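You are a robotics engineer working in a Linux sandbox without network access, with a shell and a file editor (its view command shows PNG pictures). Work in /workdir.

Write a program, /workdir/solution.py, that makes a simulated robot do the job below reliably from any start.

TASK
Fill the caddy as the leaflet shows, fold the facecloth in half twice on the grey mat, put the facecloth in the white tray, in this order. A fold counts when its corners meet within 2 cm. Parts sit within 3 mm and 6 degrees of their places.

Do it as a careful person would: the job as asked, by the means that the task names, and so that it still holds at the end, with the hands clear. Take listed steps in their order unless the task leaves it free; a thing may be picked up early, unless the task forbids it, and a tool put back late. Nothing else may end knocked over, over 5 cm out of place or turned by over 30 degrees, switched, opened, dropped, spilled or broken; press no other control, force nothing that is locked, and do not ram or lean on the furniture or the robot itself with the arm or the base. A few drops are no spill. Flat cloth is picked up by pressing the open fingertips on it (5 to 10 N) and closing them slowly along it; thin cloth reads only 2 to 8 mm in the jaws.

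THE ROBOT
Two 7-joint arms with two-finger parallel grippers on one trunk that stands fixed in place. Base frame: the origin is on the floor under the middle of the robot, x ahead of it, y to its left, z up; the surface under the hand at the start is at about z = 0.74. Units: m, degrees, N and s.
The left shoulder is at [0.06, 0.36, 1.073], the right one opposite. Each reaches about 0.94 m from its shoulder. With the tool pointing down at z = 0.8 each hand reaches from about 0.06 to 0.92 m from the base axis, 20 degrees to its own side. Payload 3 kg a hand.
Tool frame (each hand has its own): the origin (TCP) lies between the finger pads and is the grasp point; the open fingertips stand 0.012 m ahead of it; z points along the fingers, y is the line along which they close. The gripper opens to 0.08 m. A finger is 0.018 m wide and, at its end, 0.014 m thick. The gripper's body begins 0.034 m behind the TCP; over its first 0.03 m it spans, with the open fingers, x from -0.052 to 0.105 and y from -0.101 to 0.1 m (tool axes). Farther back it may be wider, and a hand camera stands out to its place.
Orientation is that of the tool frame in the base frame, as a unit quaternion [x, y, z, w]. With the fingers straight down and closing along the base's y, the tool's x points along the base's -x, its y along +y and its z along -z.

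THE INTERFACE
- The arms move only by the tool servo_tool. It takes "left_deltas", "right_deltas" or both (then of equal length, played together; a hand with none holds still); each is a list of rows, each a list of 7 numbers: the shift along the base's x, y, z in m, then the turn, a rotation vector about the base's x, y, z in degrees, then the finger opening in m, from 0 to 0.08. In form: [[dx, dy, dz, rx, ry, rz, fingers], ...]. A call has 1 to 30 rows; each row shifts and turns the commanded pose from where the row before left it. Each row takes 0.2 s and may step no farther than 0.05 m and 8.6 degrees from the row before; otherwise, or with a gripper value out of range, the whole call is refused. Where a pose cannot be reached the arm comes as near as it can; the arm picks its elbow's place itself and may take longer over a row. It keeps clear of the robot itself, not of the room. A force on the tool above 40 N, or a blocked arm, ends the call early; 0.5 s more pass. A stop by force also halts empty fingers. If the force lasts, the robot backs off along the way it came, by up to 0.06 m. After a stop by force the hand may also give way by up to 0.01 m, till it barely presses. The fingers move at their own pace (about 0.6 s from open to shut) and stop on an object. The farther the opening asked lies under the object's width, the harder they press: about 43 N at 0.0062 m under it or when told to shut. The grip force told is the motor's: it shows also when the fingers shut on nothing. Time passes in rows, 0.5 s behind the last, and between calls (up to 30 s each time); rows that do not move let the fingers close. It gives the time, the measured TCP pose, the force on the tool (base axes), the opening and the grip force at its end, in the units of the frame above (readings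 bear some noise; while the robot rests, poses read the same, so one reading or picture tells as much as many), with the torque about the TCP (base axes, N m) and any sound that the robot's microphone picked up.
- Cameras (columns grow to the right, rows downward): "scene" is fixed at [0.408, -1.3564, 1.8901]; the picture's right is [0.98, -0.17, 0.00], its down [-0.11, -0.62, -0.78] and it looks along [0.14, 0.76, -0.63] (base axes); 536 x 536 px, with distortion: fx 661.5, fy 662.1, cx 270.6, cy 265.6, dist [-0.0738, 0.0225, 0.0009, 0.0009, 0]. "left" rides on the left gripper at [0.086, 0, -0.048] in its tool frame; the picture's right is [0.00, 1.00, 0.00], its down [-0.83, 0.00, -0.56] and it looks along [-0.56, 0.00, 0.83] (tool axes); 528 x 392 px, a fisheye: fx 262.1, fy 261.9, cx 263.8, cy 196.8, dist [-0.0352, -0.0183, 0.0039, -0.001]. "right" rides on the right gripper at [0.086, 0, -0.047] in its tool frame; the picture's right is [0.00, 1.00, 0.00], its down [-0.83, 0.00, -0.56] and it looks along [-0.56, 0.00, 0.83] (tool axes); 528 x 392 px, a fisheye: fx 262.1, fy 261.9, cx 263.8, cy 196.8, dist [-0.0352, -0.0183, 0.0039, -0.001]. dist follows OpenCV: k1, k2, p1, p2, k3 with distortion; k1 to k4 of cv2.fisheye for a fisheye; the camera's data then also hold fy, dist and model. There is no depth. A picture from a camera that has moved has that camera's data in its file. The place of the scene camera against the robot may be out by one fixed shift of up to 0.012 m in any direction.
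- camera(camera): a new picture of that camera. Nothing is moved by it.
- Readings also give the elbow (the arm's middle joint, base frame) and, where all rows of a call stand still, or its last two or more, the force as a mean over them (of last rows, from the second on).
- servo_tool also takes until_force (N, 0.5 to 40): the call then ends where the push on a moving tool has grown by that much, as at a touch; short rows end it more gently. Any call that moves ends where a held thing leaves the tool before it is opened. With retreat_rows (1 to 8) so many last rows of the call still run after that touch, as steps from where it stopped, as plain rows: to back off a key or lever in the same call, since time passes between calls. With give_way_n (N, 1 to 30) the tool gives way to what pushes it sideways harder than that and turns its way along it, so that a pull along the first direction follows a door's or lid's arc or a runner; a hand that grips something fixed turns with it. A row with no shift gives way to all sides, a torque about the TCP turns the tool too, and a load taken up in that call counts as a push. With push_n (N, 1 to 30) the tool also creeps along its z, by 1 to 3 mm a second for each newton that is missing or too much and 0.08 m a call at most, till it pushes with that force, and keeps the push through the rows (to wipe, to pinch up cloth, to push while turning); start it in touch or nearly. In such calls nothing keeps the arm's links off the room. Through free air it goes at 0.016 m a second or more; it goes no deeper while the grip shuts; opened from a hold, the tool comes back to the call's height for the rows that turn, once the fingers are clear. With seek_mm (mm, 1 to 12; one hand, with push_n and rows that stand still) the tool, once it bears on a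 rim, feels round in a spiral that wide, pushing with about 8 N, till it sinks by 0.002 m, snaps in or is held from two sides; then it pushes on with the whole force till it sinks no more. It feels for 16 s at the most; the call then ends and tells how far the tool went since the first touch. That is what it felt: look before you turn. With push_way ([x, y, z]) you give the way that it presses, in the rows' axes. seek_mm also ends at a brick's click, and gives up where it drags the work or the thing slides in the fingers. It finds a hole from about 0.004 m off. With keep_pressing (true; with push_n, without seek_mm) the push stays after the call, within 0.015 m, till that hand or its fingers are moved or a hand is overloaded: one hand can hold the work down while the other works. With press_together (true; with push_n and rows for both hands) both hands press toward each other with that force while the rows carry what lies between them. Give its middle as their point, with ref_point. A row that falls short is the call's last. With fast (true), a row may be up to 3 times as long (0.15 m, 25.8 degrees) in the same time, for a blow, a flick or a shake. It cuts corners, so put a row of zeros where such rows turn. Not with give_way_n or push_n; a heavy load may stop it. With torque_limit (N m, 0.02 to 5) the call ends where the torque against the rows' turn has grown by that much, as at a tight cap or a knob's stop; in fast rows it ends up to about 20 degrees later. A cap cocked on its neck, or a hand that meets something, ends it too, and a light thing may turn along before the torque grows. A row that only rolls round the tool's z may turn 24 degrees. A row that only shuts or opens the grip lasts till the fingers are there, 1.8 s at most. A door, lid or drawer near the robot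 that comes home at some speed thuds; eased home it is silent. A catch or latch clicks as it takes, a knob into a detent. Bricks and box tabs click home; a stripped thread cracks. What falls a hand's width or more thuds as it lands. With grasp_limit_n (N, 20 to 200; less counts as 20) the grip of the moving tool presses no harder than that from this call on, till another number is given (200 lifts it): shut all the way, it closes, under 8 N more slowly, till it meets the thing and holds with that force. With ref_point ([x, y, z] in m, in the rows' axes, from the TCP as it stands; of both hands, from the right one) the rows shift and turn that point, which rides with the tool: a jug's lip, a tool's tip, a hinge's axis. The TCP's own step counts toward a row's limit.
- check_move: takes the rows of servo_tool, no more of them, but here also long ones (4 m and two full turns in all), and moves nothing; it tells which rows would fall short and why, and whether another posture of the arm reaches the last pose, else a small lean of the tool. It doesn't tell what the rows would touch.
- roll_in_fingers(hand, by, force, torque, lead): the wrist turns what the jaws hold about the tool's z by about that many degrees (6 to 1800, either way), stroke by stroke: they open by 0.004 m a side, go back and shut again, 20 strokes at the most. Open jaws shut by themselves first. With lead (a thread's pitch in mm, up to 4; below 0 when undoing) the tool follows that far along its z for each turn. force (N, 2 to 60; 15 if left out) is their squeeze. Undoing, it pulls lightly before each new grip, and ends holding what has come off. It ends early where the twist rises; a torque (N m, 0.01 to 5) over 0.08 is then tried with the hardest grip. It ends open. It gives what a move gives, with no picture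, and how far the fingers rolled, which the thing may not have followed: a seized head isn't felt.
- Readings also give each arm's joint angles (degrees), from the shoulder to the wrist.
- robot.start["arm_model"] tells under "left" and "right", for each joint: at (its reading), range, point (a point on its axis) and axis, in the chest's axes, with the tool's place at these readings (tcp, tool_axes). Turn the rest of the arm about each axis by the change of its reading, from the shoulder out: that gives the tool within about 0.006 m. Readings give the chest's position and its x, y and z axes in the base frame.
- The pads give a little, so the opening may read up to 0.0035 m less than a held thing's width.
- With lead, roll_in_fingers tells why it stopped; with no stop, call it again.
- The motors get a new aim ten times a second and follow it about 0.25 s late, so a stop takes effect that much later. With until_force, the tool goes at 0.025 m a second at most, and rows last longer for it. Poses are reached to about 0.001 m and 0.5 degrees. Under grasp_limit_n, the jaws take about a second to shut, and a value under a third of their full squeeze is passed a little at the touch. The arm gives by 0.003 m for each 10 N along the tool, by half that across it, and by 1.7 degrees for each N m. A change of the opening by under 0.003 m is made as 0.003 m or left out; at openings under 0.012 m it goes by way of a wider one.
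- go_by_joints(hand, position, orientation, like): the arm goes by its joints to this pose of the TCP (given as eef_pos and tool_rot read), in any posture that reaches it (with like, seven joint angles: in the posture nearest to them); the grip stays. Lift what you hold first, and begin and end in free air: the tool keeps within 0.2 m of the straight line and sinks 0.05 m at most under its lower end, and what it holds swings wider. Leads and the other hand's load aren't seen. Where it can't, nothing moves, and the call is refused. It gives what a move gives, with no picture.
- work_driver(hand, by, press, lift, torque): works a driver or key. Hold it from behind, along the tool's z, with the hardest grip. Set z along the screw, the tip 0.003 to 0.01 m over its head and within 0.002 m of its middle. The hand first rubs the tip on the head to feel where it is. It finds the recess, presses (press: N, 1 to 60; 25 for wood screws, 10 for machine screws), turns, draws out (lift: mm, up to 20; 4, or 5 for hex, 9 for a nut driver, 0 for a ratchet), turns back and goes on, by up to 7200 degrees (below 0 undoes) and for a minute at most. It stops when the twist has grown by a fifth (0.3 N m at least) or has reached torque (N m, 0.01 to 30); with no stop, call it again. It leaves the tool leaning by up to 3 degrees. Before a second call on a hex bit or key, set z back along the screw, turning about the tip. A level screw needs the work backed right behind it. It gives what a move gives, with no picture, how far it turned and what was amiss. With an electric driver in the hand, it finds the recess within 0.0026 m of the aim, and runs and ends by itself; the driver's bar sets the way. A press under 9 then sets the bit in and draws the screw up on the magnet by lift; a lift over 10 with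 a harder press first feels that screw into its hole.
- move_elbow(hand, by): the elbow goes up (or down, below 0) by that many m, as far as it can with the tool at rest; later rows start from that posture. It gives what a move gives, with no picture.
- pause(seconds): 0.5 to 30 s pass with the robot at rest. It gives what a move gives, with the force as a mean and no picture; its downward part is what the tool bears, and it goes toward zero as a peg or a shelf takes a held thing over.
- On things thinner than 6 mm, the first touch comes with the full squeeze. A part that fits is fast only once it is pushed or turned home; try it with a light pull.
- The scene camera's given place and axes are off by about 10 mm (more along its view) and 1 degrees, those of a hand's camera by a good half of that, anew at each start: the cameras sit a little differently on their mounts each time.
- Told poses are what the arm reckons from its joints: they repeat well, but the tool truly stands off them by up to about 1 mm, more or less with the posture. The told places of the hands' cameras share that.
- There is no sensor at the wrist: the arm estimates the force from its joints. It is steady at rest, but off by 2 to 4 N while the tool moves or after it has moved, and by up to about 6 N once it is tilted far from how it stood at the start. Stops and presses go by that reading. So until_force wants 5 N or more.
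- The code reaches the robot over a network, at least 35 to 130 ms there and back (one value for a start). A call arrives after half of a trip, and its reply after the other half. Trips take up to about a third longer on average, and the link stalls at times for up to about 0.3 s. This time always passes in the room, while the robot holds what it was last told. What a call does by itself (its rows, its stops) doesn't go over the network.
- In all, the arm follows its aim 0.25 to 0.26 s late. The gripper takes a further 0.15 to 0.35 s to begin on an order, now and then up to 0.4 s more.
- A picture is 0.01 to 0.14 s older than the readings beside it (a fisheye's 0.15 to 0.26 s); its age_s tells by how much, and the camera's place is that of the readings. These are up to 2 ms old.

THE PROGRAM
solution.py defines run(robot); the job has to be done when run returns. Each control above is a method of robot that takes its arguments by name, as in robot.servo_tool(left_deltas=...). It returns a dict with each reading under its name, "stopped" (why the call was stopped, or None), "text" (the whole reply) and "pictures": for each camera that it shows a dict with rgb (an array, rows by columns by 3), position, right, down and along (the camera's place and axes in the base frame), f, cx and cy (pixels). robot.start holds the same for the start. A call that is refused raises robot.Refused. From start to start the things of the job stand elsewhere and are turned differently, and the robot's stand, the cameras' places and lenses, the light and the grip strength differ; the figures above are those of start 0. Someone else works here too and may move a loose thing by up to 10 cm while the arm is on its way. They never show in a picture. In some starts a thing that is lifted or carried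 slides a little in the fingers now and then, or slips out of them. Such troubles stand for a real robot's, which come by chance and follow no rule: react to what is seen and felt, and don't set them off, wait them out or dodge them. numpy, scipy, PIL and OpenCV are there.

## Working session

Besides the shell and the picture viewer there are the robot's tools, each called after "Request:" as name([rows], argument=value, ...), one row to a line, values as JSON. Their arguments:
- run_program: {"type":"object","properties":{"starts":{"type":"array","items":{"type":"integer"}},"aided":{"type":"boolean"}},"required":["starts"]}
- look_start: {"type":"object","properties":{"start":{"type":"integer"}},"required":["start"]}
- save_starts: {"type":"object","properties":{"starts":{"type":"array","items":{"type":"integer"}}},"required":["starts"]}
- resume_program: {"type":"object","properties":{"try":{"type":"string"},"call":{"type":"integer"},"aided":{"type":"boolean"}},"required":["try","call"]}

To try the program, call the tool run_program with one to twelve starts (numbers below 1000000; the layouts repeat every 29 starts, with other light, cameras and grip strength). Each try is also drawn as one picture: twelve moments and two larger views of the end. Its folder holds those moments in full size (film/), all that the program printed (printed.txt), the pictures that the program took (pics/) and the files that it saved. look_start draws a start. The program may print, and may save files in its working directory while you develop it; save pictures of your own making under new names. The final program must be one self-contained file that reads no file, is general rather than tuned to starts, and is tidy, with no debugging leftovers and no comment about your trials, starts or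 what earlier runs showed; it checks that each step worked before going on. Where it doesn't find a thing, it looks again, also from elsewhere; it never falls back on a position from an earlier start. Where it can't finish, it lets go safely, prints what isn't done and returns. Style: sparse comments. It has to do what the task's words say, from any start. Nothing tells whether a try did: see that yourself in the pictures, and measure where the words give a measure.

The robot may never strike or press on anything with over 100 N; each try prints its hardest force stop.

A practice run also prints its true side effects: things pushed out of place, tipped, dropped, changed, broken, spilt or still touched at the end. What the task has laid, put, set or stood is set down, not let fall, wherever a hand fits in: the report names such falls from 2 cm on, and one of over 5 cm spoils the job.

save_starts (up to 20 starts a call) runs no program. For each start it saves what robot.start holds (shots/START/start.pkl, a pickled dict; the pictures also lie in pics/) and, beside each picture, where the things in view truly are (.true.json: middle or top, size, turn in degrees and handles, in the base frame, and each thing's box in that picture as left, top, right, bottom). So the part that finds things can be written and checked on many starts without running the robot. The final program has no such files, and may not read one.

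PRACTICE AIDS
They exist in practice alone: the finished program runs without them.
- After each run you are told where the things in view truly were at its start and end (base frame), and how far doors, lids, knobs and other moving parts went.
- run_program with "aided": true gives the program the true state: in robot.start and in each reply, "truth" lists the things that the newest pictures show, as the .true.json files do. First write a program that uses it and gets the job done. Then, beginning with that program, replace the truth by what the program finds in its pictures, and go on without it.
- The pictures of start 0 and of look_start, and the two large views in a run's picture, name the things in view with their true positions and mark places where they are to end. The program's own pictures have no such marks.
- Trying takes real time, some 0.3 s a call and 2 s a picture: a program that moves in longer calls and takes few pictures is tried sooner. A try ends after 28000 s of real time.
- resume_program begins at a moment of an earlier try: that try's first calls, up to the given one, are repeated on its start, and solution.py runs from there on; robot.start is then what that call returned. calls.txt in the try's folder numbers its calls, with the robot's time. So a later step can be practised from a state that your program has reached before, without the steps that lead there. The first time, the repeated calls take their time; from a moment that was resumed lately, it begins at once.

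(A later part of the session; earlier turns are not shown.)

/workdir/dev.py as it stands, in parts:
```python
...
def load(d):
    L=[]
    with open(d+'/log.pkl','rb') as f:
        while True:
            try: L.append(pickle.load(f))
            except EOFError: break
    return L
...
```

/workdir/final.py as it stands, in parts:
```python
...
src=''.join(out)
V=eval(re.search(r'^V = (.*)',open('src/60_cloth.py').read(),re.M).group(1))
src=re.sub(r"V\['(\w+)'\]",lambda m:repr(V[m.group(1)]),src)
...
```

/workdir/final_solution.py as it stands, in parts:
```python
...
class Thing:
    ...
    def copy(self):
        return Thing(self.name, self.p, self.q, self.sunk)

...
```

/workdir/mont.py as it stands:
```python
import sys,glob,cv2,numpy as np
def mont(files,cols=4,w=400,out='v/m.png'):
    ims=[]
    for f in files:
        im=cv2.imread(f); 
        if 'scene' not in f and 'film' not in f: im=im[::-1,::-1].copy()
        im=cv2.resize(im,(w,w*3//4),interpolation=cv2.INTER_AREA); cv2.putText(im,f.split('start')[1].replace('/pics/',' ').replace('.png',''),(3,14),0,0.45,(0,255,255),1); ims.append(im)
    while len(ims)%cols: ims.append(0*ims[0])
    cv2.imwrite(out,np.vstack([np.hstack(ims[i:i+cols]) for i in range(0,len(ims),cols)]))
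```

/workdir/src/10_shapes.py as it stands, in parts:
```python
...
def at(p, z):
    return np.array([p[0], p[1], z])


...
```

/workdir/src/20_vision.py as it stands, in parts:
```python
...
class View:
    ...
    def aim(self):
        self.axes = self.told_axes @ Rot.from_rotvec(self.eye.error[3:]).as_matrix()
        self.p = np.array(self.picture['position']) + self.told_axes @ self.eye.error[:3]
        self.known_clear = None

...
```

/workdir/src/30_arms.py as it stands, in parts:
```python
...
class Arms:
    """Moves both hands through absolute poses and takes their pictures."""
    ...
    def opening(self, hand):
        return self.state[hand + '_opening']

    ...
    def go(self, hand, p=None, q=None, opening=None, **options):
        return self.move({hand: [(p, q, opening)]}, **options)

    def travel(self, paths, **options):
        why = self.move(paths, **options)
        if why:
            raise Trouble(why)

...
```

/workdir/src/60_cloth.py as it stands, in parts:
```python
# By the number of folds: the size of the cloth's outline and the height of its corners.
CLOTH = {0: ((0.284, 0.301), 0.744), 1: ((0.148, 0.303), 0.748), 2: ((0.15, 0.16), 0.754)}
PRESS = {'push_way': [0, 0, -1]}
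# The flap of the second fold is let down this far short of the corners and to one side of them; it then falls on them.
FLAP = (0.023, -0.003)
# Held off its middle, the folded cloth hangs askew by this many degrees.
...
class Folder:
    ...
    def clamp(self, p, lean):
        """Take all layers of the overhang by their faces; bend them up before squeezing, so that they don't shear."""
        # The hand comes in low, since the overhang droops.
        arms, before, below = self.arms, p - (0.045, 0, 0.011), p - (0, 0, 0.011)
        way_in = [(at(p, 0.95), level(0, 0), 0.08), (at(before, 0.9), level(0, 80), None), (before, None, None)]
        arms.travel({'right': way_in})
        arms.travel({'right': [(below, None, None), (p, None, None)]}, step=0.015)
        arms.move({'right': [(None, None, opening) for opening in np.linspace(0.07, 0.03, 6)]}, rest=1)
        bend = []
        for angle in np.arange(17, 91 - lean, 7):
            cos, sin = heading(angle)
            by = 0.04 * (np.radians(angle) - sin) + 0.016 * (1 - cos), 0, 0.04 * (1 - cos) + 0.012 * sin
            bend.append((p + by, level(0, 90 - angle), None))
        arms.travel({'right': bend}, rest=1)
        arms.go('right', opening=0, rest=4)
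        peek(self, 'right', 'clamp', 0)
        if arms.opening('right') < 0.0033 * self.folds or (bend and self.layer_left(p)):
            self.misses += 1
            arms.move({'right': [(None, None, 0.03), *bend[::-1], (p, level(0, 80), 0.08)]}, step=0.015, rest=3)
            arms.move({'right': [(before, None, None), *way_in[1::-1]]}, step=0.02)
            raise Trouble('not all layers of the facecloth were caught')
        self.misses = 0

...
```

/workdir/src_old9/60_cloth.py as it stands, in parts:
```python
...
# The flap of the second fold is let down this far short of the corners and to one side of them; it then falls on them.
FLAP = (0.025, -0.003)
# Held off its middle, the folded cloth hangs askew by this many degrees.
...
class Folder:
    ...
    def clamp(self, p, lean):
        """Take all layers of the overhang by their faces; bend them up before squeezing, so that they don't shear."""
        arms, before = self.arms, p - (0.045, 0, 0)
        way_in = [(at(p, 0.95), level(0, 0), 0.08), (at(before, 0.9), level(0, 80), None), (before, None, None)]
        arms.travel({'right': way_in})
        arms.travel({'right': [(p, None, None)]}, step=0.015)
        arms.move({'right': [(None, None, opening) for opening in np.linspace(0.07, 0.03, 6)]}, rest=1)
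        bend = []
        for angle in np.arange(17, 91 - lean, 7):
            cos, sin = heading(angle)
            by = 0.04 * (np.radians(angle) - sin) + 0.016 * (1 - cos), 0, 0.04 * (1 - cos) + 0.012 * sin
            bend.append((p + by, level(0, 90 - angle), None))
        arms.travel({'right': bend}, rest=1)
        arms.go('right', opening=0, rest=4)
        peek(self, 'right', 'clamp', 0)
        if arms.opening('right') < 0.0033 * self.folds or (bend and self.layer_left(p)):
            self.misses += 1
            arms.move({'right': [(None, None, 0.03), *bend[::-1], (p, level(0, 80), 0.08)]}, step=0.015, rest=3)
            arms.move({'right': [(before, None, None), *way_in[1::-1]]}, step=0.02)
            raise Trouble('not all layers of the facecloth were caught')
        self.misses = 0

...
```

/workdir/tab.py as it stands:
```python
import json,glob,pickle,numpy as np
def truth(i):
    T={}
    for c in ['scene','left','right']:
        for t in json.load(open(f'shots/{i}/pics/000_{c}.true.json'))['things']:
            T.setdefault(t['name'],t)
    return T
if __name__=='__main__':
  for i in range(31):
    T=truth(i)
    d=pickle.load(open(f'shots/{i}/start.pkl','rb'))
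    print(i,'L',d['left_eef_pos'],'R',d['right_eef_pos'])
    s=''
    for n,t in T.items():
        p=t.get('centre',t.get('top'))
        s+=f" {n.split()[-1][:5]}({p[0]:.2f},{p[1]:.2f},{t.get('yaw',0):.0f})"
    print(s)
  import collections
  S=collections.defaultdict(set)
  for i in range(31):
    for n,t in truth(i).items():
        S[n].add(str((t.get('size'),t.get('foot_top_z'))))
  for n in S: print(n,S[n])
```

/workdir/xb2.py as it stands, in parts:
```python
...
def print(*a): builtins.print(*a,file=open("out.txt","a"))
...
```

Request:
run_program(starts=[508,509,510,511], aided=true)

```text
start 508: the program ran to its end; ended at 235 s after 96 calls; force stops 0; side effects: none; picture: runs/114_start508/film.png
truly, at the start (base frame, m): manicure caddy middle [0.793, 0.304, 0.752], turned -96.0 degrees; hand mist bottle middle [0.659, 0.256, 0.783], turned -3.0 degrees; cotton pad jar middle [0.617, 0.348, 0.765], turned -52.0 degrees; buffer block middle [0.775, 0.468, 0.782], turned 155.0 degrees; hand balm tub middle [0.713, 0.137, 0.766], turned 90.0 degrees; finger bowl middle [0.551, 0.221, 0.757], turned -64.0 degrees; cuticle oil dropper middle [0.623, 0.167, 0.775], turned -82.0 degrees; scrubbing brush middle [0.651, 0.415, 0.752], turned 179.0 degrees; wooden jar lid middle [0.612, -0.34, 0.753], turned -9.0 degrees; facecloth middle [0.72, -0.062, 0.743], its own corners [[0.564, 0.085, 0.743], [0.583, -0.215, 0.743], [0.866, -0.204, 0.743], [0.848, 0.096, 0.744]], 100% lying open; grey mat top [0.695, -0.06, 0.74], turned -90.0 degrees; tray top [0.795, -0.416, 0.744], turned -103.0 degrees
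truly, at the end (base frame, m): manicure caddy middle [0.793, 0.304, 0.752], turned -96.0 degrees; hand mist bottle middle [0.659, 0.256, 0.783], turned -3.0 degrees; cotton pad jar middle [0.617, 0.348, 0.765], turned -52.0 degrees; buffer block middle [0.775, 0.468, 0.782], turned 155.0 degrees; hand balm tub middle [0.713, 0.137, 0.766], turned 90.0 degrees; finger bowl middle [0.551, 0.221, 0.757], turned -64.0 degrees; cuticle oil dropper middle [0.623, 0.167, 0.775], turned -82.0 degrees; scrubbing brush middle [0.651, 0.415, 0.752], turned 179.0 degrees; wooden jar lid middle [0.612, -0.34, 0.753], turned -9.0 degrees; facecloth middle [0.649, -0.072, 0.751], its own corners [[0.731, -0.154, 0.743], [0.511, -0.136, 0.743], [0.513, -0.133, 0.759], [0.753, -0.131, 0.743]], 46% lying open; grey mat top [0.695, -0.06, 0.74], turned -90.0 degrees; tray top [0.795, -0.416, 0.744], turned -103.0 degrees; white tray middle [0.795, -0.416, 0.755], turned -103.0 degrees
Stopped, as the facecloth does not lie neatly. Not done: the bottle is not in the caddy; the jar is not in the caddy; the tub is not in the caddy; the block is not in the caddy; the lid is not in the caddy; the brush is not in the caddy; the dropper is not in the caddy; the bowl is not in the caddy; the facecloth is not folded twice; the facecloth is not neatly in the tray.

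start 509: the program ran to its end; ended at 220 s after 93 calls; force stops 0; side effects: none; picture: runs/114_start509/film.png
truly, at the start (base frame, m): manicure caddy middle [0.752, 0.221, 0.752], turned 92.0 degrees; hand mist bottle middle [0.841, 0.385, 0.783], turned 78.0 degrees; cotton pad jar middle [0.812, 0.491, 0.765], turned -120.0 degrees; buffer block middle [0.749, 0.4, 0.782], turned 4.0 degrees; hand balm tub middle [0.564, 0.354, 0.766], turned 49.0 degrees; finger bowl middle [0.578, 0.503, 0.757], turned -29.0 degrees; cuticle oil dropper middle [0.62, 0.294, 0.775], turned -128.0 degrees; scrubbing brush middle [0.598, 0.151, 0.752], turned 126.0 degrees; wooden jar lid middle [0.593, -0.416, 0.753], turned -78.0 degrees; facecloth middle [0.707, -0.082, 0.743], its own corners [[0.543, 0.056, 0.743], [0.579, -0.243, 0.743], [0.861, -0.215, 0.743], [0.826, 0.083, 0.744]], 100% lying open; grey mat top [0.695, -0.06, 0.74], turned -90.0 degrees; tray top [0.788, -0.383, 0.744], turned -72.0 degrees; white tray middle [0.788, -0.383, 0.755], turned -72.0 degrees
truly, at the end (base frame, m): manicure caddy middle [0.752, 0.221, 0.752], turned 92.0 degrees; hand mist bottle middle [0.841, 0.385, 0.783], turned 78.0 degrees; cotton pad jar middle [0.812, 0.491, 0.765], turned -120.0 degrees; buffer block middle [0.749, 0.4, 0.782], turned 4.0 degrees; hand balm tub middle [0.564, 0.354, 0.766], turned 49.0 degrees; finger bowl middle [0.578, 0.503, 0.757], turned -29.0 degrees; cuticle oil dropper middle [0.62, 0.294, 0.775], turned -128.0 degrees; scrubbing brush middle [0.598, 0.151, 0.752], turned 126.0 degrees; wooden jar lid middle [0.593, -0.416, 0.753], turned -78.0 degrees; facecloth middle [0.78, -0.39, 0.757], its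 own corners [[0.713, -0.48, 0.78], [0.745, -0.466, 0.761], [0.759, -0.459, 0.766], [0.718, -0.471, 0.769]], 30% lying open; grey mat top [0.695, -0.06, 0.74], turned -90.0 degrees; tray top [0.788, -0.383, 0.744], turned -72.0 degrees; white tray middle [0.788, -0.383, 0.755], turned -72.0 degrees

start 510: the program ran to its end; ended at 335 s after 136 calls; force stops 0; side effects: none; picture: runs/114_start510/film.png
truly, at the start (base frame, m): manicure caddy middle [0.835, 0.34, 0.752], turned -87.0 degrees; hand mist bottle middle [0.665, 0.371, 0.783], turned -71.0 degrees; cotton pad jar middle [0.675, 0.274, 0.765], turned -107.0 degrees; buffer block middle [0.804, 0.542, 0.782], turned 50.0 degrees; hand balm tub middle [0.689, 0.184, 0.766], turned -1.0 degrees; finger bowl middle [0.66, 0.518, 0.757], turned 9.0 degrees; cuticle oil dropper middle [0.766, 0.18, 0.775], turned -162.0 degrees; scrubbing brush middle [0.608, 0.403, 0.752], turned 86.0 degrees; wooden jar lid middle [0.663, -0.336, 0.753], turned -51.0 degrees; facecloth middle [0.773, -0.036, 0.743], its own corners [[0.626, 0.12, 0.743], [0.626, -0.181, 0.743], [0.91, -0.187, 0.743], [0.91, 0.114, 0.744]], 100% lying open; grey mat top [0.745, -0.01, 0.74], turned -90.0 degrees; tray top [0.857, -0.311, 0.744], turned -95.0 degrees
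truly, at the end (base frame, m): manicure caddy middle [0.835, 0.34, 0.752], turned -87.0 degrees; hand mist bottle middle [0.665, 0.371, 0.783], turned -71.0 degrees; cotton pad jar middle [0.675, 0.274, 0.765], turned -107.0 degrees; buffer block middle [0.804, 0.542, 0.782], turned 50.0 degrees; hand balm tub middle [0.689, 0.184, 0.766], turned -1.0 degrees; finger bowl middle [0.66, 0.518, 0.757], turned 9.0 degrees; cuticle oil dropper middle [0.766, 0.18, 0.775], turned -162.0 degrees; scrubbing brush middle [0.608, 0.403, 0.752], turned 86.0 degrees; wooden jar lid middle [0.663, -0.336, 0.753], turned -51.0 degrees; facecloth middle [0.846, -0.309, 0.759], its own corners [[0.797, -0.375, 0.754], [0.816, -0.379, 0.747], [0.77, -0.37, 0.747], [0.806, -0.366, 0.752]], 26% lying open; grey mat top [0.745, -0.01, 0.74], turned -90.0 degrees; tray top [0.857, -0.311, 0.744], turned -95.0 degrees; white tray middle [0.857, -0.311, 0.755], turned -95.0 degrees

start 511: the program ran to its end; ended at 392 s after 157 calls; force stops 0; side effects: none; picture: runs/114_start511/film.png
truly, at the start (base frame, m): manicure caddy middle [0.788, 0.153, 0.752], turned -87.0 degrees; hand mist bottle middle [0.648, 0.266, 0.783], turned -120.0 degrees; cotton pad jar middle [0.657, 0.395, 0.765], turned 55.0 degrees; buffer block middle [0.653, 0.119, 0.782], turned 123.0 degrees; hand balm tub middle [0.675, 0.041, 0.766], turned -10.0 degrees; finger bowl middle [0.549, 0.261, 0.757], turned -154.0 degrees; cuticle oil dropper middle [0.732, 0.351, 0.775], turned -140.0 degrees; scrubbing brush middle [0.556, 0.084, 0.752], turned -106.0 degrees; wooden jar lid middle [0.558, -0.471, 0.753], turned -37.0 degrees; facecloth middle [0.729, -0.173,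 0.743], its own corners [[0.575, -0.024, 0.743], [0.59, -0.325, 0.743], [0.873, -0.317, 0.743], [0.858, -0.016, 0.744]], 100% lying open; grey mat top [0.695, -0.16, 0.74], turned -90.0 degrees; tray top [0.729, -0.461, 0.744], turned -97.0 degrees; white tray middle [0.729, -0.461, 0.755], turned -97.0 degrees
truly, at the end (base frame, m): manicure caddy middle [0.788, 0.153, 0.752], turned -87.0 degrees; hand mist bottle middle [0.648, 0.266, 0.783], turned -120.0 degrees; cotton pad jar middle [0.657, 0.395, 0.765], turned 55.0 degrees; buffer block middle [0.653, 0.119, 0.782], turned 123.0 degrees; hand balm tub middle [0.675, 0.041, 0.766], turned -10.0 degrees; finger bowl middle [0.549, 0.261, 0.757], turned -154.0 degrees; cuticle oil dropper middle [0.732, 0.351, 0.775], turned -140.0 degrees; scrubbing brush middle [0.556, 0.084, 0.752], turned -106.0 degrees; wooden jar lid middle [0.558, -0.471, 0.753], turned -37.0 degrees; facecloth middle [0.721, -0.462, 0.757], its own corners [[0.657, -0.518, 0.782], [0.691, -0.498, 0.747], [0.648, -0.522, 0.769], [0.63, -0.489, 0.773]], 28% lying open; grey mat top [0.695, -0.16, 0.74], turned -90.0 degrees; tray top [0.729, -0.461, 0.744], turned -97.0 degrees; white tray middle [0.729, -0.461, 0.755], turned -97.0 degrees
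```

```bash
cd /workdir; for s in 508 509 510 511; do echo == $s; awk '/outline 2/{s=1} s' runs/114_start$s/out.txt | grep -v "pic \|call " | cut -c1-170; done; python3 - <<'E'
from dev import *
rows=[]
for s in (508,509,510,511):
    L=load(f'runs/114_start{s}'); T=open(f'runs/114_start{s}/out.txt').read().split('\n'); idx=[];on=0
    for k,l in enumerate(T):
        w=l.split()
        if len(w)>2 and w[1]=='pic': i=int(w[2])
        if len(w)>2 and w[1]=='outline':
            on|=w[2]=='2'
            if on: idx.append(i)
    ims=[cv2.rotate(L[i]['pic']['rgb'][...,::-1].copy(),cv2.ROTATE_180)[90:390,110:420] for i in idx[:6]]
    ims+=[0*ims[0]]*(6-len(ims)); rows.append(np.hstack(ims))
cv2.imwrite('v/b.png',np.vstack(rows))
E
```

```text
== 508
162.1 outline 2 [[656.1, 20.8], [662.3, -121.0], [835.9, -113.5], [824.2, 17.8]] [170.9 136.9] 2.081
162.1 ## 2 [[778, 22], [832, 24], [828, 19], [773, 10]] top 0.768 0.31
162.1 off 177.919 [177.9  -7.9]
190.8 outline 2 [[479.6, 22.3], [483.2, -99.1], [647.9, -115.1], [652.4, 23.9]] [168.9 130.2] -1.463
190.8 ## 2 [[525, -110], [486, -106], [485, -105], [530, -99]] top 0.769 0.3
190.8 off 1.463 [-1.9 -5.6]
204.7 %% clamp 1 [[31, -52, 1], [-8, -48, -33], [-9, -47, -17], [36, -41, -4]] 6.4 29.5 1.2 18
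231.9 outline 1 [[510.0, -20.3], [511.5, -135.9], [777.0, -146.9], [808.5, -24.4]] [282.1 120. ] -3.22
231.9 ## 1 [[731, -154], [511, -136], [513, -133], [753, -131]] top 0.768 0.46
231.9 TROUBLE final the facecloth does not lie neatly
== 509
144.3 outline 2 [[606.7, 17.2], [610.4, -119.9], [772.7, -115.2], [770.4, 25.7]] [163.1 139. ] 1.815
144.3 ## 2 [[773, 29], [739, 23], [726, 20], [773, 16]] top 0.773 0.29
147.2 off 178.185 [142.6  -4.8]
173.6 outline 2 [[470.5, 22.5], [475.2, -98.5], [623.1, -104.7], [624.1, 29.1]] [150.8 127.4] 0.406
173.6 ## 2 [[477, -108], [487, -107], [501, -105], [487, -95]] top 0.768 0.27
173.6 off -0.406 [-5.3  2.2]
189.4 %% clamp 2 [[-48, -40, -94], [-38, -39, -40], [-24, -37, -32], [-38, -27, -100]] 10.7 35.0 -0.4 18
198.3 tray 0.898 [0.  1.5 0. ] -0.065
205.8 %% laid 2 [[-18, -13, 201], [-5, -15, 173], [4, -13, 165], [-19, 1, 140]] 10.5 35.1 0.1 20
217.9 outline 2 [[675.6, -339.1], [710.7, -479.4], [876.3, -437.9], [841.2, -297.7]] [170.7 144.6] 14.036 IN [-9.5 -3.6] 18.538
217.9 ## 2 [[713, -480], [745, -466], [759, -459], [718, -471]] top 0.78 0.3
== 510
158.0 outline 2 [[685.7, -26.4], [699.8, -169.3], [866.9, -151.3], [846.2, -19.9]] [164.3 138.3] 5.638
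158.0 ## 2 [[808, -19], [854, -17], [850, -23], [805, -31]] top 0.77 0.31
160.4 off 174.362 [176.8 -45.6]
189.4 outline 2 [[524.0, 22.4], [518.8, -90.9], [674.2, -110.9], [680.9, 29.5]] [156.3 127. ] -2.503
189.4 ## 2 [[550, -108], [532, -104], [521, -100], [555, -98]] top 0.769 0.27
189.4 off 2.503 [-2.2 -0.7]
204.9 %% clamp 2 [[-24, -44, -48], [-42, -40, -88], [-53, -36, -67], [-19, -34, -53]] 6.5 32.9 -2.3 18
214.7 TROUBLE not all layers of the facecloth were caught
218.3 outline 2 [[523.3, 19.5], [519.4, -93.0], [674.2, -111.8], [680.4, 30.1]] [156.  127.3] -1.847
218.3 ## 2 [[549, -108], [538, -105], [520, -102], [554, -97]] top 0.769 0.27
221.6 off 1.847 [10.9 -0.8]
234.6 outline 2 [[511.3, 16.9], [513.7, -93.3], [663.6, -109.0], [664.3, 33.8]] [151.4 126.5] 0.315
234.6 ## 2 [[540, -109], [533, -105], [516, -104], [545, -98]] top 0.768 0.27
234.6 off -0.315 [-2.5  2.4]
251.2 %% clamp 2 [[-32, -41, -57], [-39, -37, -97], [-56, -36, -77], [-27, -30, -61]] 7.2 24.3 -1.9 21
265.1 TROUBLE not all layers of the facecloth were caught
271.8 outline 2 [[519.3, 11.0], [507.8, -105.3], [660.9, -109.1], [659.5, 33.5]] [147.  129.6] 0.865
271.8 ## 2 [[538, -101], [547, -98], [509, -106], [545, -96]] top 0.768 0.27
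275.1 off -0.865 [7.8 2.2]
288.3 outline 2 [[510.1, 11.4], [518.0, -93.4], [645.2, -112.7], [648.1, 31.2]] [132.6 124.4] 0.624
288.3 ## 2 [[539, -105], [537, -106], [526, -107], [545, -98]] top 0.769 0.23
288.3 off -0.624 [-5.8 -0.7]
303.9 %% clamp 2 [[-35, -34, -77], [-37, -35, -122], [-48, -36, -103], [-29, -27, -81]] 14.4 31.7 -1.5 26
311.8 tray 0.852 [-0.6 -0.7  0. ] -0.126
319.9 %% laid 2 [[-24, -10, 132], [-37, -11, 94], [-38, -11, 118], [-25, -2, 113]] 13.7 28.6 -0.8 28
331.7 outline 2 [[766.3, -232.5], [771.6, -374.7], [925.0, -369.0], [919.8, -226.8]] [153.5 142.3] 2.121 IN [-11.5   7.5] -5.514
331.7 ## 2 [[797, -375], [816, -379], [770, -370], [806, -366]] top 0.787 0.26
== 511
149.9 outline 2 [[663.5, -35.8], [666.1, -183.1], [844.7, -174.0], [831.8, -44.2]] [173.5 138.7] 1.466
149.9 ## 2 [[781, -45], [839, -40], [835, -44], [777, -55]] top 0.77 0.33
149.9 off 178.534 [183.4 -69.1]
179.6 outline 2 [[479.4, 23.7], [483.5, -96.4], [652.7, -109.6], [655.2, 30.3]] [172.5 130. ] -0.494
179.6 ## 2 [[531, -101], [487, -103], [485, -102], [535, -92]] top 0.769 0.31
179.6 off 0.494 [-0.9  0.3]
194.4 %% clamp 1 [[36, -45, 0], [-8, -47, -31], [-10, -46, -15], [40, -36, -4]] 7.6 24.9 -1.3 17
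194.4 TROUBLE both ends of the facecloth were caught
204.8 outline 2 [[474.2, 23.4], [480.9, -99.4], [652.2, -109.8], [653.4, 29.9]] [175.3 131.3] 0.16
204.8 ## 2 [[529, -101], [491, -104], [486, -104], [534, -92]] top 0.769 0.3
204.8 off -0.16 [-3.9  0.1]
218.2 %% clamp 1 [[36, -42, -1], [-3, -45, -38], [-8, -45, -18], [41, -33, -5]] 6.4 37.0 0.8 18
249.6 outline 1 [[492.2, -89.2], [491.2, -222.7], [791.3, -230.9], [793.3, -105.6]] [300.9 129.4] -1.831
249.6 ## 1 [[775, -245], [485, -219], [492, -222], [793, -229]] top 0.759 0.52
249.6 off -178.169 [ 17.  -48.2]
270.4 outline 1 [[481.3, -50.9], [483.8, -181.0], [775.7, -197.9], [778.7, -60.3]] [295.  133.8] -1.799
270.4 ## 1 [[489, -41], [785, -60], [772, -59], [472, -58]] top 0.757 0.52
270.4 off 1.799 [ 1.8 -9.1]
283.4 %% clamp 1 [[-5, 55, -9], [291, 36, -3], [278, 37, 2], [-22, 38, -9]] 4.8 36.8 -0.2 21
300.8 outline 2 [[633.1, -51.9], [626.8, -188.4], [778.6, -200.1], [773.5, -54.2]] [146.2 141.2] -1.51
300.8 ## 2 [[766, -58], [783, -61], [769, -59], [795, -80]] top 0.786 0.27
303.8 off -178.49 [165.4 -87.1]
332.6 outline 2 [[466.9, 26.3], [473.1, -107.4], [607.8, -102.9], [596.1, 29.2]] [132.  133.2] 2.745
332.6 ## 2 [[472, -109], [497, -109], [483, -109], [466, -89]] top 0.768 0.25
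332.6 off -2.745 [-8.7  3.1]
343.8 outline 2 [[474.7, 28.9], [473.8, -108.3], [610.7, -107.8], [604.3, 25.1]] [133.2 135.1] 0.241
343.8 ## 2 [[473, -109], [498, -108], [484, -108], [468, -85]] top 0.768 0.25
343.8 off -0.241 [-3.2 -1.3]
360.4 %% clamp 2 [[-50, -39, -45], [-25, -38, -96], [-39, -38, -71], [-55, -15, -91]] 10.6 33.9 -1.3 25
369.6 tray 0.945 [0.8 1.3 0. ] 0.02
377.3 %% laid 2 [[-9, -13, 173], [-28, 3, 109], [-36, -10, 163], [-36, 13, 178]] 10.1 31.8 -0.1 27
389.0 outline 2 [[648.3, -368.8], [631.0, -525.1], [791.2, -542.9], [808.6, -386.6]] [161.2 157.3] -6.34 IN [-9.3  4.2] -6.191
389.0 ## 2 [[657, -518], [691, -498], [648, -522], [630, -489]] top 0.787 0.28
```

View /workdir/v/b.png

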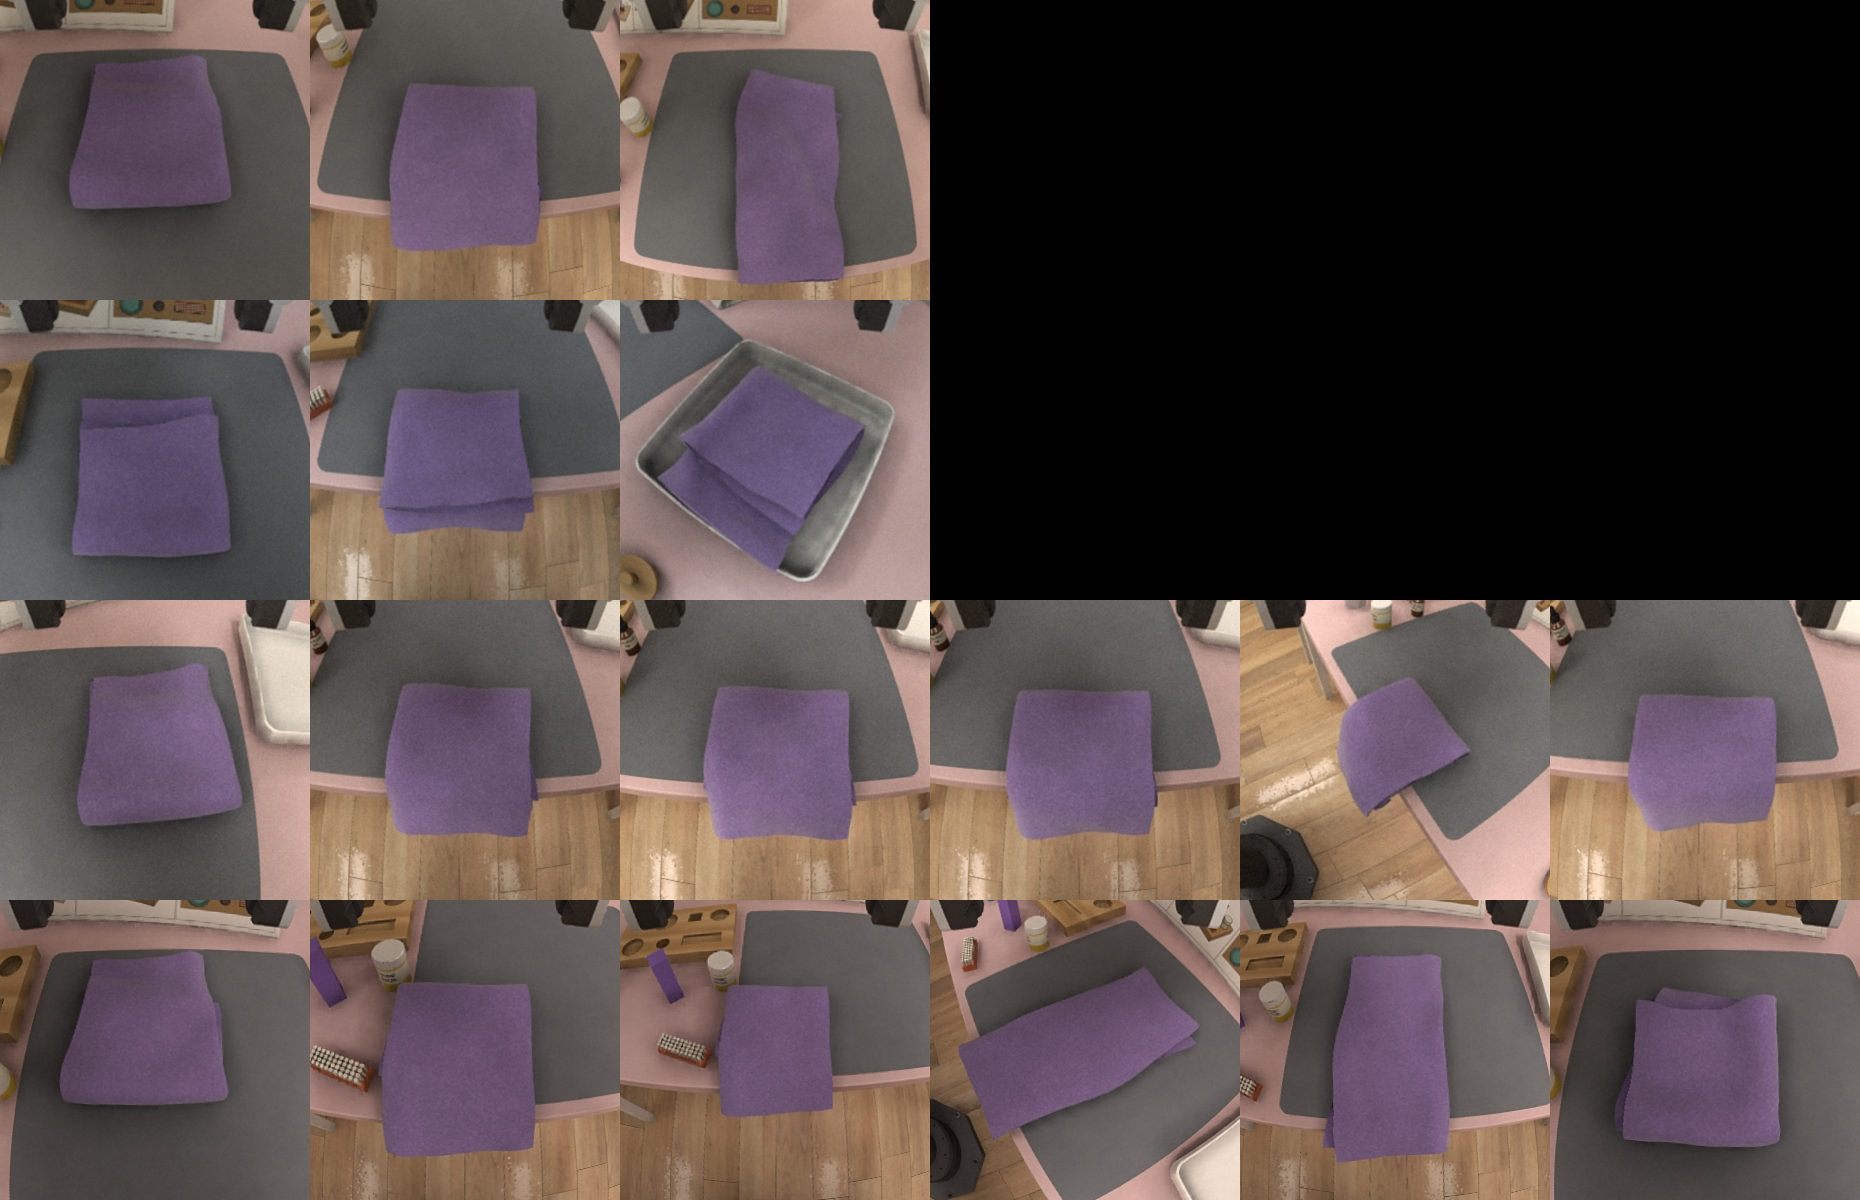

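```bash
cd /workdir; cp src/60_cloth.py src_old9/unfold_variant.txt; cp src_old9/60_cloth.py src/60_cloth.py; python3 - <<'E'
def sub(f,a,b):
    s=open(f).read(); assert s.count(a)==1,(f,a,s.count(a)); open(f,'w').write(s.replace(a,b))
f='src/60_cloth.py'
sub(f,'FLAP = (0.025, -0.003)','FLAP = (0.023, -0.003)')
sub(f,'''        arms, before = self.arms, p - (0.045, 0, 0)
''','''        # The hand comes in low, since the overhang droops.
        arms, before, below = self.arms, p - (0.045, 0, 0.011), p - (0, 0, 0.011)
''')
sub(f,"arms.travel({'right': [(p, None, None)]}, step=0.015)","arms.travel({'right': [(below, None, None), (p, None, None)]}, step=0.015)")
sub(f,"2: ((0.15, 0.16), 0.754)","2: ((0.14, 0.153), 0.754)")
E
cat src/10_shapes.py src/20_vision.py src/30_arms.py > solution.py; cat >> solution.py <<'E'
def trace(*a): pass
def run(robot):
    arms=Arms(robot); arms.asked['right']=0; ims=[]
    def snap(tag):
        a=robot.camera(camera='right'); ims.append(a['pictures']['right']['rgb'][::-1,::-1,::-1])
        t=[t for t in a.get('truth') or [] if t['name']=='facecloth']
        print(tag,arms.state['right_eef_pos'],arms.opening('right'),arms.state['right_contact_force'],t and t[0]['own_corners'],t and t[0]['top_z'])
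    arms.go('right',opening=0.035,rest=3); snap('open')
    p=arms.aim['right'][0]
    arms.go('right',at(p+(0.03,0,0),0.814),step=0.012); snap('retreat')
    arms.go('right',at(p+(0.03,0,0),0.85)); snap('up')
    arms.go('right',at(p+(0.03,0,0),0.885)); snap('up2')
    cv2.imwrite('s.png',np.vstack([np.hstack(ims[:2]),np.hstack(ims[2:])]))
E
```

```text
(no output)
```

Request:
resume_program(try="113_start503", call=205, aided=true)

```text
start 503: the program ran to its end; ended at 417 s after 8 calls; force stops 0; side effects: none; picture: runs/115_start503/film.png
truly, at the start (base frame, m): manicure caddy middle [0.785, 0.229, 0.752], turned -85.0 degrees; hand mist bottle middle [0.606, 0.334, 0.783], turned -144.0 degrees; cotton pad jar middle [0.549, 0.266, 0.765], turned -80.0 degrees; buffer block middle [0.609, 0.227, 0.782], turned -88.0 degrees; hand balm tub middle [0.667, 0.142, 0.766], turned 80.0 degrees; finger bowl middle [0.759, 0.414, 0.757], turned 171.0 degrees; cuticle oil dropper middle [0.65, 0.46, 0.775], turned 39.0 degrees; scrubbing brush middle [0.563, 0.15, 0.752], turned 119.0 degrees; wooden jar lid middle [0.576, -0.303, 0.753], turned 110.0 degrees; facecloth middle [0.73, -0.087, 0.743], its own corners [[0.598, 0.082, 0.743], [0.571, -0.218, 0.743], [0.852, -0.25, 0.743], [0.88, 0.05, 0.744]], 100% lying open; grey mat top [0.695, -0.06, 0.74], turned -90.0 degrees; tray top [0.761, -0.406, 0.744], turned -97.0 degrees; white tray middle [0.761, -0.406, 0.755], turned -97.0 degrees
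truly, at the end (base frame, m): manicure caddy middle [0.782, 0.228, 0.752], turned -86.0 degrees; hand mist bottle middle [0.808, 0.315, 0.794], turned -141.0 degrees; cotton pad jar middle [0.81, 0.252, 0.777], turned -40.0 degrees; buffer block middle [0.817, 0.19, 0.79], turned -176.0 degrees; hand balm tub middle [0.821, 0.142, 0.778], turned 80.0 degrees; finger bowl middle [0.743, 0.3, 0.772], turned 179.0 degrees; cuticle oil dropper middle [0.745, 0.235, 0.787], turned 35.0 degrees; scrubbing brush middle [0.753, 0.164, 0.77], turned 94.0 degrees; wooden jar lid middle [0.81, 0.251, 0.808], turned 176.0 degrees; facecloth middle [0.741, -0.049, 0.752], its own corners [[0.775, 0.011, 0.745], [0.838, 0.035, 0.744], [0.828, 0.033, 0.749], [0.771, 0.0, 0.742]], 34% lying open; grey mat top [0.695, -0.06, 0.74], turned -90.0 degrees; tray top [0.761, -0.406, 0.744], turned -97.0 degrees; manicure leaflet middle [1.047, -0.031, 0.873], turned -73.0 degrees; white tray middle [0.761, -0.406, 0.755], turned -97.0 degrees
open [0.7424, -0.039, 0.7742] 0.035 [-0.5, -0.2, -1.2] [[0.774, 0.011, 0.749], [0.781, 0.004, 0.787], [0.77, 0.006, 0.796], [0.771, -0.001, 0.743]] 0.8
retreat [0.7716, -0.0388, 0.8124] 0.035 [-0.5, -0.5, -1.2] [[0.775, 0.011, 0.749], [0.813, 0.002, 0.814], [0.797, 0.005, 0.823], [0.771, -0.001, 0.743]] 0.83
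up [0.7726, -0.0379, 0.8501] 0.035 [-0.3, 0.6, -1.5] [[0.776, 0.011, 0.748], [0.838, 0.023, 0.778], [0.769, -0.01, 0.813], [0.771, 0.0, 0.743]] 0.813
up2 [0.7725, -0.0379, 0.8847] 0.035 [0.6, -1.0, -1.2] [[0.775, 0.011, 0.745], [0.838, 0.035, 0.744], [0.828, 0.033, 0.749], [0.771, 0.0, 0.742]] 0.771
```

View /workdir/runs/115_start503/s.png

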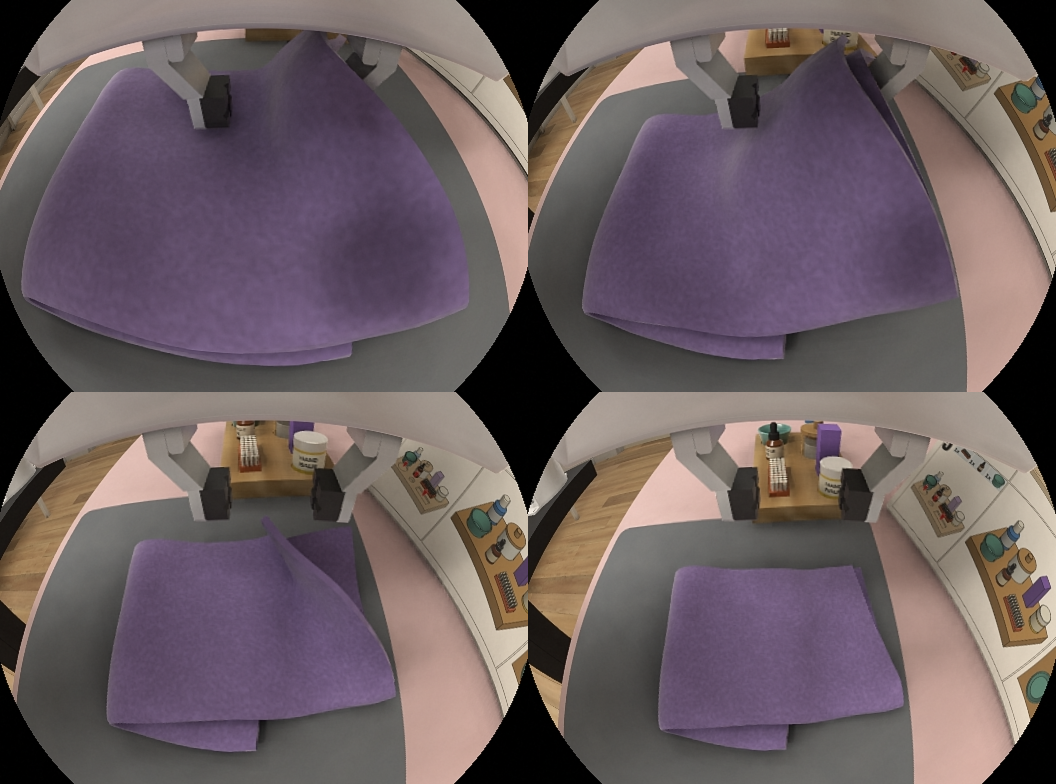

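```bash
cd /workdir; cat > rel.py <<'E'
import sys,os
body=sys.argv[1]
open('solution.py','w').write(''.join(open(f'src/{f}.py').read() for f in ('10_shapes','20_vision','30_arms'))+'''
def trace(*a): pass
def run(robot):
    arms=Arms(robot); arms.asked['right']=0; ims=[]
    def snap(tag):
        a=robot.camera(camera='right'); ims.append(a['pictures']['right']['rgb'][::-1,::-1,::-1])
        t=[t for t in a.get('truth') or [] if t['name']=='facecloth']
        print(tag,arms.state['right_eef_pos'],arms.opening('right'),arms.state['right_contact_force'],t and t[0]['own_corners'],t and t[0]['top_z'])
    p=arms.aim['right'][0]; X=np.array([1.0,0,0])
'''+body+'''
    arms.go('right',at(arms.aim['right'][0],0.885),rest=3); snap('up')
    ims+=[0*ims[0]]*(4-len(ims))
    cv2.imwrite('s.png',np.vstack([np.hstack(ims[:2]),np.hstack(ims[2:])]))
''')
E
python3 rel.py "
    arms.go('right',opening=0.035,rest=3)
    arms.move({'right':[(p+X*(o-0.035)/2,None,o) for o in np.linspace(0.042,0.07,5)]},rest=2); snap('wide')
    arms.go('right',at(p+0.03*X,0.814),step=0.012); snap('retreat')
"
```

```text
(no output)
```

Request:
resume_program(try="113_start503", call=205, aided=true)

```text
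start 503: the program ran to its end; ended at 419 s after 7 calls; force stops 0; side effects: none; picture: runs/116_start503/film.png
truly, at the start (base frame, m): manicure caddy middle [0.785, 0.229, 0.752], turned -85.0 degrees; hand mist bottle middle [0.606, 0.334, 0.783], turned -144.0 degrees; cotton pad jar middle [0.549, 0.266, 0.765], turned -80.0 degrees; buffer block middle [0.609, 0.227, 0.782], turned -88.0 degrees; hand balm tub middle [0.667, 0.142, 0.766], turned 80.0 degrees; finger bowl middle [0.759, 0.414, 0.757], turned 171.0 degrees; cuticle oil dropper middle [0.65, 0.46, 0.775], turned 39.0 degrees; scrubbing brush middle [0.563, 0.15, 0.752], turned 119.0 degrees; wooden jar lid middle [0.576, -0.303, 0.753], turned 110.0 degrees; facecloth middle [0.73, -0.087, 0.743], its own corners [[0.598, 0.082, 0.743], [0.571, -0.218, 0.743], [0.852, -0.25, 0.743], [0.88, 0.05, 0.744]], 100% lying open; grey mat top [0.695, -0.06, 0.74], turned -90.0 degrees; tray top [0.761, -0.406, 0.744], turned -97.0 degrees; white tray middle [0.761, -0.406, 0.755], turned -97.0 degrees
truly, at the end (base frame, m): manicure caddy middle [0.782, 0.228, 0.752], turned -86.0 degrees; hand mist bottle middle [0.808, 0.315, 0.794], turned -141.0 degrees; cotton pad jar middle [0.81, 0.252, 0.777], turned -40.0 degrees; buffer block middle [0.817, 0.19, 0.79], turned -176.0 degrees; hand balm tub middle [0.821, 0.142, 0.778], turned 80.0 degrees; finger bowl middle [0.743, 0.3, 0.772], turned 179.0 degrees; cuticle oil dropper middle [0.745, 0.235, 0.787], turned 35.0 degrees; scrubbing brush middle [0.753, 0.164, 0.77], turned 94.0 degrees; wooden jar lid middle [0.81, 0.251, 0.808], turned 176.0 degrees; facecloth middle [0.71, -0.058, 0.753], its own corners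 [[0.774, 0.011, 0.748], [0.794, 0.01, 0.752], [0.785, 0.01, 0.758], [0.771, -0.001, 0.743]], 29% lying open; grey mat top [0.695, -0.06, 0.74], turned -90.0 degrees; tray top [0.761, -0.406, 0.744], turned -97.0 degrees; manicure leaflet middle [1.047, -0.031, 0.873], turned -73.0 degrees; white tray middle [0.761, -0.406, 0.755], turned -97.0 degrees
wide [0.7594, -0.0387, 0.7743] 0.07 [-0.7, 0.1, -2.1] [[0.774, 0.011, 0.748], [0.794, 0.009, 0.755], [0.785, 0.01, 0.759], [0.771, -0.001, 0.743]] 0.771
retreat [0.7717, -0.038, 0.8126] 0.07 [-1.3, -1.1, -2.4] [[0.774, 0.011, 0.748], [0.794, 0.01, 0.752], [0.785, 0.01, 0.758], [0.771, -0.001, 0.743]] 0.769
up [0.7721, -0.0381, 0.8852] 0.07 [-0.1, 0.3, -0.4] [[0.774, 0.011, 0.748], [0.794, 0.01, 0.752], [0.785, 0.01, 0.758], [0.771, -0.001, 0.743]] 0.769
```

```bash
cd /workdir; python3 rel.py "
    arms.go('right',opening=0.035,rest=3)
    arms.move({'right':[(None,None,o) for o in np.linspace(0.044,0.08,5)]},rest=2); snap('wide')
    arms.go('right',at(p+0.03*X,0.814),step=0.012); snap('retreat')
"
```

```text
(no output)
```

Request:
resume_program(try="113_start503", call=205, aided=true)

```text
start 503: the program ran to its end; ended at 425 s after 7 calls; force stops 0; side effects: none; picture: runs/117_start503/film.png
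truly, at the start (base frame, m): manicure caddy middle [0.785, 0.229, 0.752], turned -85.0 degrees; hand mist bottle middle [0.606, 0.334, 0.783], turned -144.0 degrees; cotton pad jar middle [0.549, 0.266, 0.765], turned -80.0 degrees; buffer block middle [0.609, 0.227, 0.782], turned -88.0 degrees; hand balm tub middle [0.667, 0.142, 0.766], turned 80.0 degrees; finger bowl middle [0.759, 0.414, 0.757], turned 171.0 degrees; cuticle oil dropper middle [0.65, 0.46, 0.775], turned 39.0 degrees; scrubbing brush middle [0.563, 0.15, 0.752], turned 119.0 degrees; wooden jar lid middle [0.576, -0.303, 0.753], turned 110.0 degrees; facecloth middle [0.73, -0.087, 0.743], its own corners [[0.598, 0.082, 0.743], [0.571, -0.218, 0.743], [0.852, -0.25, 0.743], [0.88, 0.05, 0.744]], 100% lying open; grey mat top [0.695, -0.06, 0.74], turned -90.0 degrees; tray top [0.761, -0.406, 0.744], turned -97.0 degrees; white tray middle [0.761, -0.406, 0.755], turned -97.0 degrees
truly, at the end (base frame, m): manicure caddy middle [0.782, 0.228, 0.752], turned -86.0 degrees; hand mist bottle middle [0.808, 0.315, 0.794], turned -141.0 degrees; cotton pad jar middle [0.81, 0.252, 0.777], turned -40.0 degrees; buffer block middle [0.817, 0.19, 0.79], turned -176.0 degrees; hand balm tub middle [0.821, 0.142, 0.778], turned 80.0 degrees; finger bowl middle [0.743, 0.3, 0.772], turned 179.0 degrees; cuticle oil dropper middle [0.745, 0.235, 0.787], turned 35.0 degrees; scrubbing brush middle [0.753, 0.164, 0.77], turned 94.0 degrees; wooden jar lid middle [0.81, 0.251, 0.808], turned 176.0 degrees; facecloth middle [0.71, -0.058, 0.753], its own corners [[0.774, 0.011, 0.748], [0.794, 0.01, 0.752], [0.785, 0.01, 0.758], [0.771, -0.001, 0.743]], 29% lying open; grey mat top [0.695, -0.06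, 0.74], turned -90.0 degrees; tray top [0.761, -0.406, 0.744], turned -97.0 degrees; manicure leaflet middle [1.047, -0.031, 0.873], turned -73.0 degrees; white tray middle [0.761, -0.406, 0.755], turned -97.0 degrees
wide [0.7424, -0.039, 0.7742] 0.0801 [-0.6, -0.3, -1.0] [[0.774, 0.011, 0.749], [0.79, 0.007, 0.777], [0.782, 0.007, 0.779], [0.771, -0.001, 0.743]] 0.787
retreat [0.7721, -0.0386, 0.8138] 0.0801 [0.6, -1.7, -0.9] [[0.774, 0.011, 0.748], [0.794, 0.01, 0.752], [0.785, 0.01, 0.758], [0.771, -0.001, 0.743]] 0.769
up [0.7724, -0.0383, 0.8841] 0.0801 [-1.1, -1.1, -1.5] [[0.774, 0.011, 0.748], [0.794, 0.01, 0.752], [0.785, 0.01, 0.758], [0.771, -0.001, 0.743]] 0.769
```

```bash
cd /workdir; python3 rel.py "
    snap('start')
    arms.move({'right':[(p-X*(o-0.005)/2,None,o) for o in np.linspace(0.015,0.035,3)]},rest=2); snap('back')
    arms.go('right',p,None,0.08,rest=3); snap('wide')
    arms.go('right',at(p+0.03*X,0.814),step=0.012)
"; grep -h "%% over" runs/10[0-7]*/out.txt | cut -c1-120 | head -8
```

```text
(no output)
```

Request:
resume_program(try="113_start503", call=205, aided=true)

```text
start 503: the program ran to its end; ended at 418 s after 8 calls; force stops 0; side effects: none; picture: runs/118_start503/film.png
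truly, at the start (base frame, m): manicure caddy middle [0.785, 0.229, 0.752], turned -85.0 degrees; hand mist bottle middle [0.606, 0.334, 0.783], turned -144.0 degrees; cotton pad jar middle [0.549, 0.266, 0.765], turned -80.0 degrees; buffer block middle [0.609, 0.227, 0.782], turned -88.0 degrees; hand balm tub middle [0.667, 0.142, 0.766], turned 80.0 degrees; finger bowl middle [0.759, 0.414, 0.757], turned 171.0 degrees; cuticle oil dropper middle [0.65, 0.46, 0.775], turned 39.0 degrees; scrubbing brush middle [0.563, 0.15, 0.752], turned 119.0 degrees; wooden jar lid middle [0.576, -0.303, 0.753], turned 110.0 degrees; facecloth middle [0.73, -0.087, 0.743], its own corners [[0.598, 0.082, 0.743], [0.571, -0.218, 0.743], [0.852, -0.25, 0.743], [0.88, 0.05, 0.744]], 100% lying open; grey mat top [0.695, -0.06, 0.74], turned -90.0 degrees; tray top [0.761, -0.406, 0.744], turned -97.0 degrees; white tray middle [0.761, -0.406, 0.755], turned -97.0 degrees
truly, at the end (base frame, m): manicure caddy middle [0.782, 0.228, 0.752], turned -86.0 degrees; hand mist bottle middle [0.808, 0.315, 0.794], turned -141.0 degrees; cotton pad jar middle [0.81, 0.252, 0.777], turned -40.0 degrees; buffer block middle [0.817, 0.19, 0.79], turned -176.0 degrees; hand balm tub middle [0.821, 0.142, 0.778], turned 80.0 degrees; finger bowl middle [0.743, 0.3, 0.772], turned 179.0 degrees; cuticle oil dropper middle [0.745, 0.235, 0.787], turned 35.0 degrees; scrubbing brush middle [0.753, 0.164, 0.77], turned 94.0 degrees; wooden jar lid middle [0.81, 0.251, 0.808], turned 176.0 degrees; facecloth middle [0.709, -0.057, 0.753], its own corners [[0.773, 0.011, 0.748], [0.793, 0.01, 0.753], [0.782, 0.011, 0.759], [0.77, -0.001, 0.743]], 29% lying open; grey mat top [0.695, -0.06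, 0.74], turned -90.0 degrees; tray top [0.761, -0.406, 0.744], turned -97.0 degrees; manicure leaflet middle [1.047, -0.031, 0.873], turned -73.0 degrees; white tray middle [0.761, -0.406, 0.755], turned -97.0 degrees
start [0.7423, -0.0384, 0.775] 0.0053 [-1.0, -0.9, 1.6] [[0.774, 0.011, 0.749], [0.772, -0.003, 0.79], [0.732, 0.0, 0.797], [0.771, -0.001, 0.743]] 0.802
back [0.7274, -0.0378, 0.7744] 0.035 [0.4, -0.1, -0.6] [[0.773, 0.011, 0.749], [0.762, 0.004, 0.799], [0.742, 0.005, 0.807], [0.77, -0.001, 0.743]] 0.807
wide [0.7423, -0.0386, 0.7738] 0.0801 [-0.8, -0.1, -1.7] [[0.773, 0.011, 0.749], [0.789, 0.007, 0.776], [0.778, 0.008, 0.776], [0.77, -0.001, 0.743]] 0.786
up [0.7728, -0.0383, 0.8843] 0.0801 [-2.0, 0.2, -1.7] [[0.773, 0.011, 0.748], [0.793, 0.01, 0.753], [0.782, 0.011, 0.759], [0.77, -0.001, 0.743]] 0.769
```

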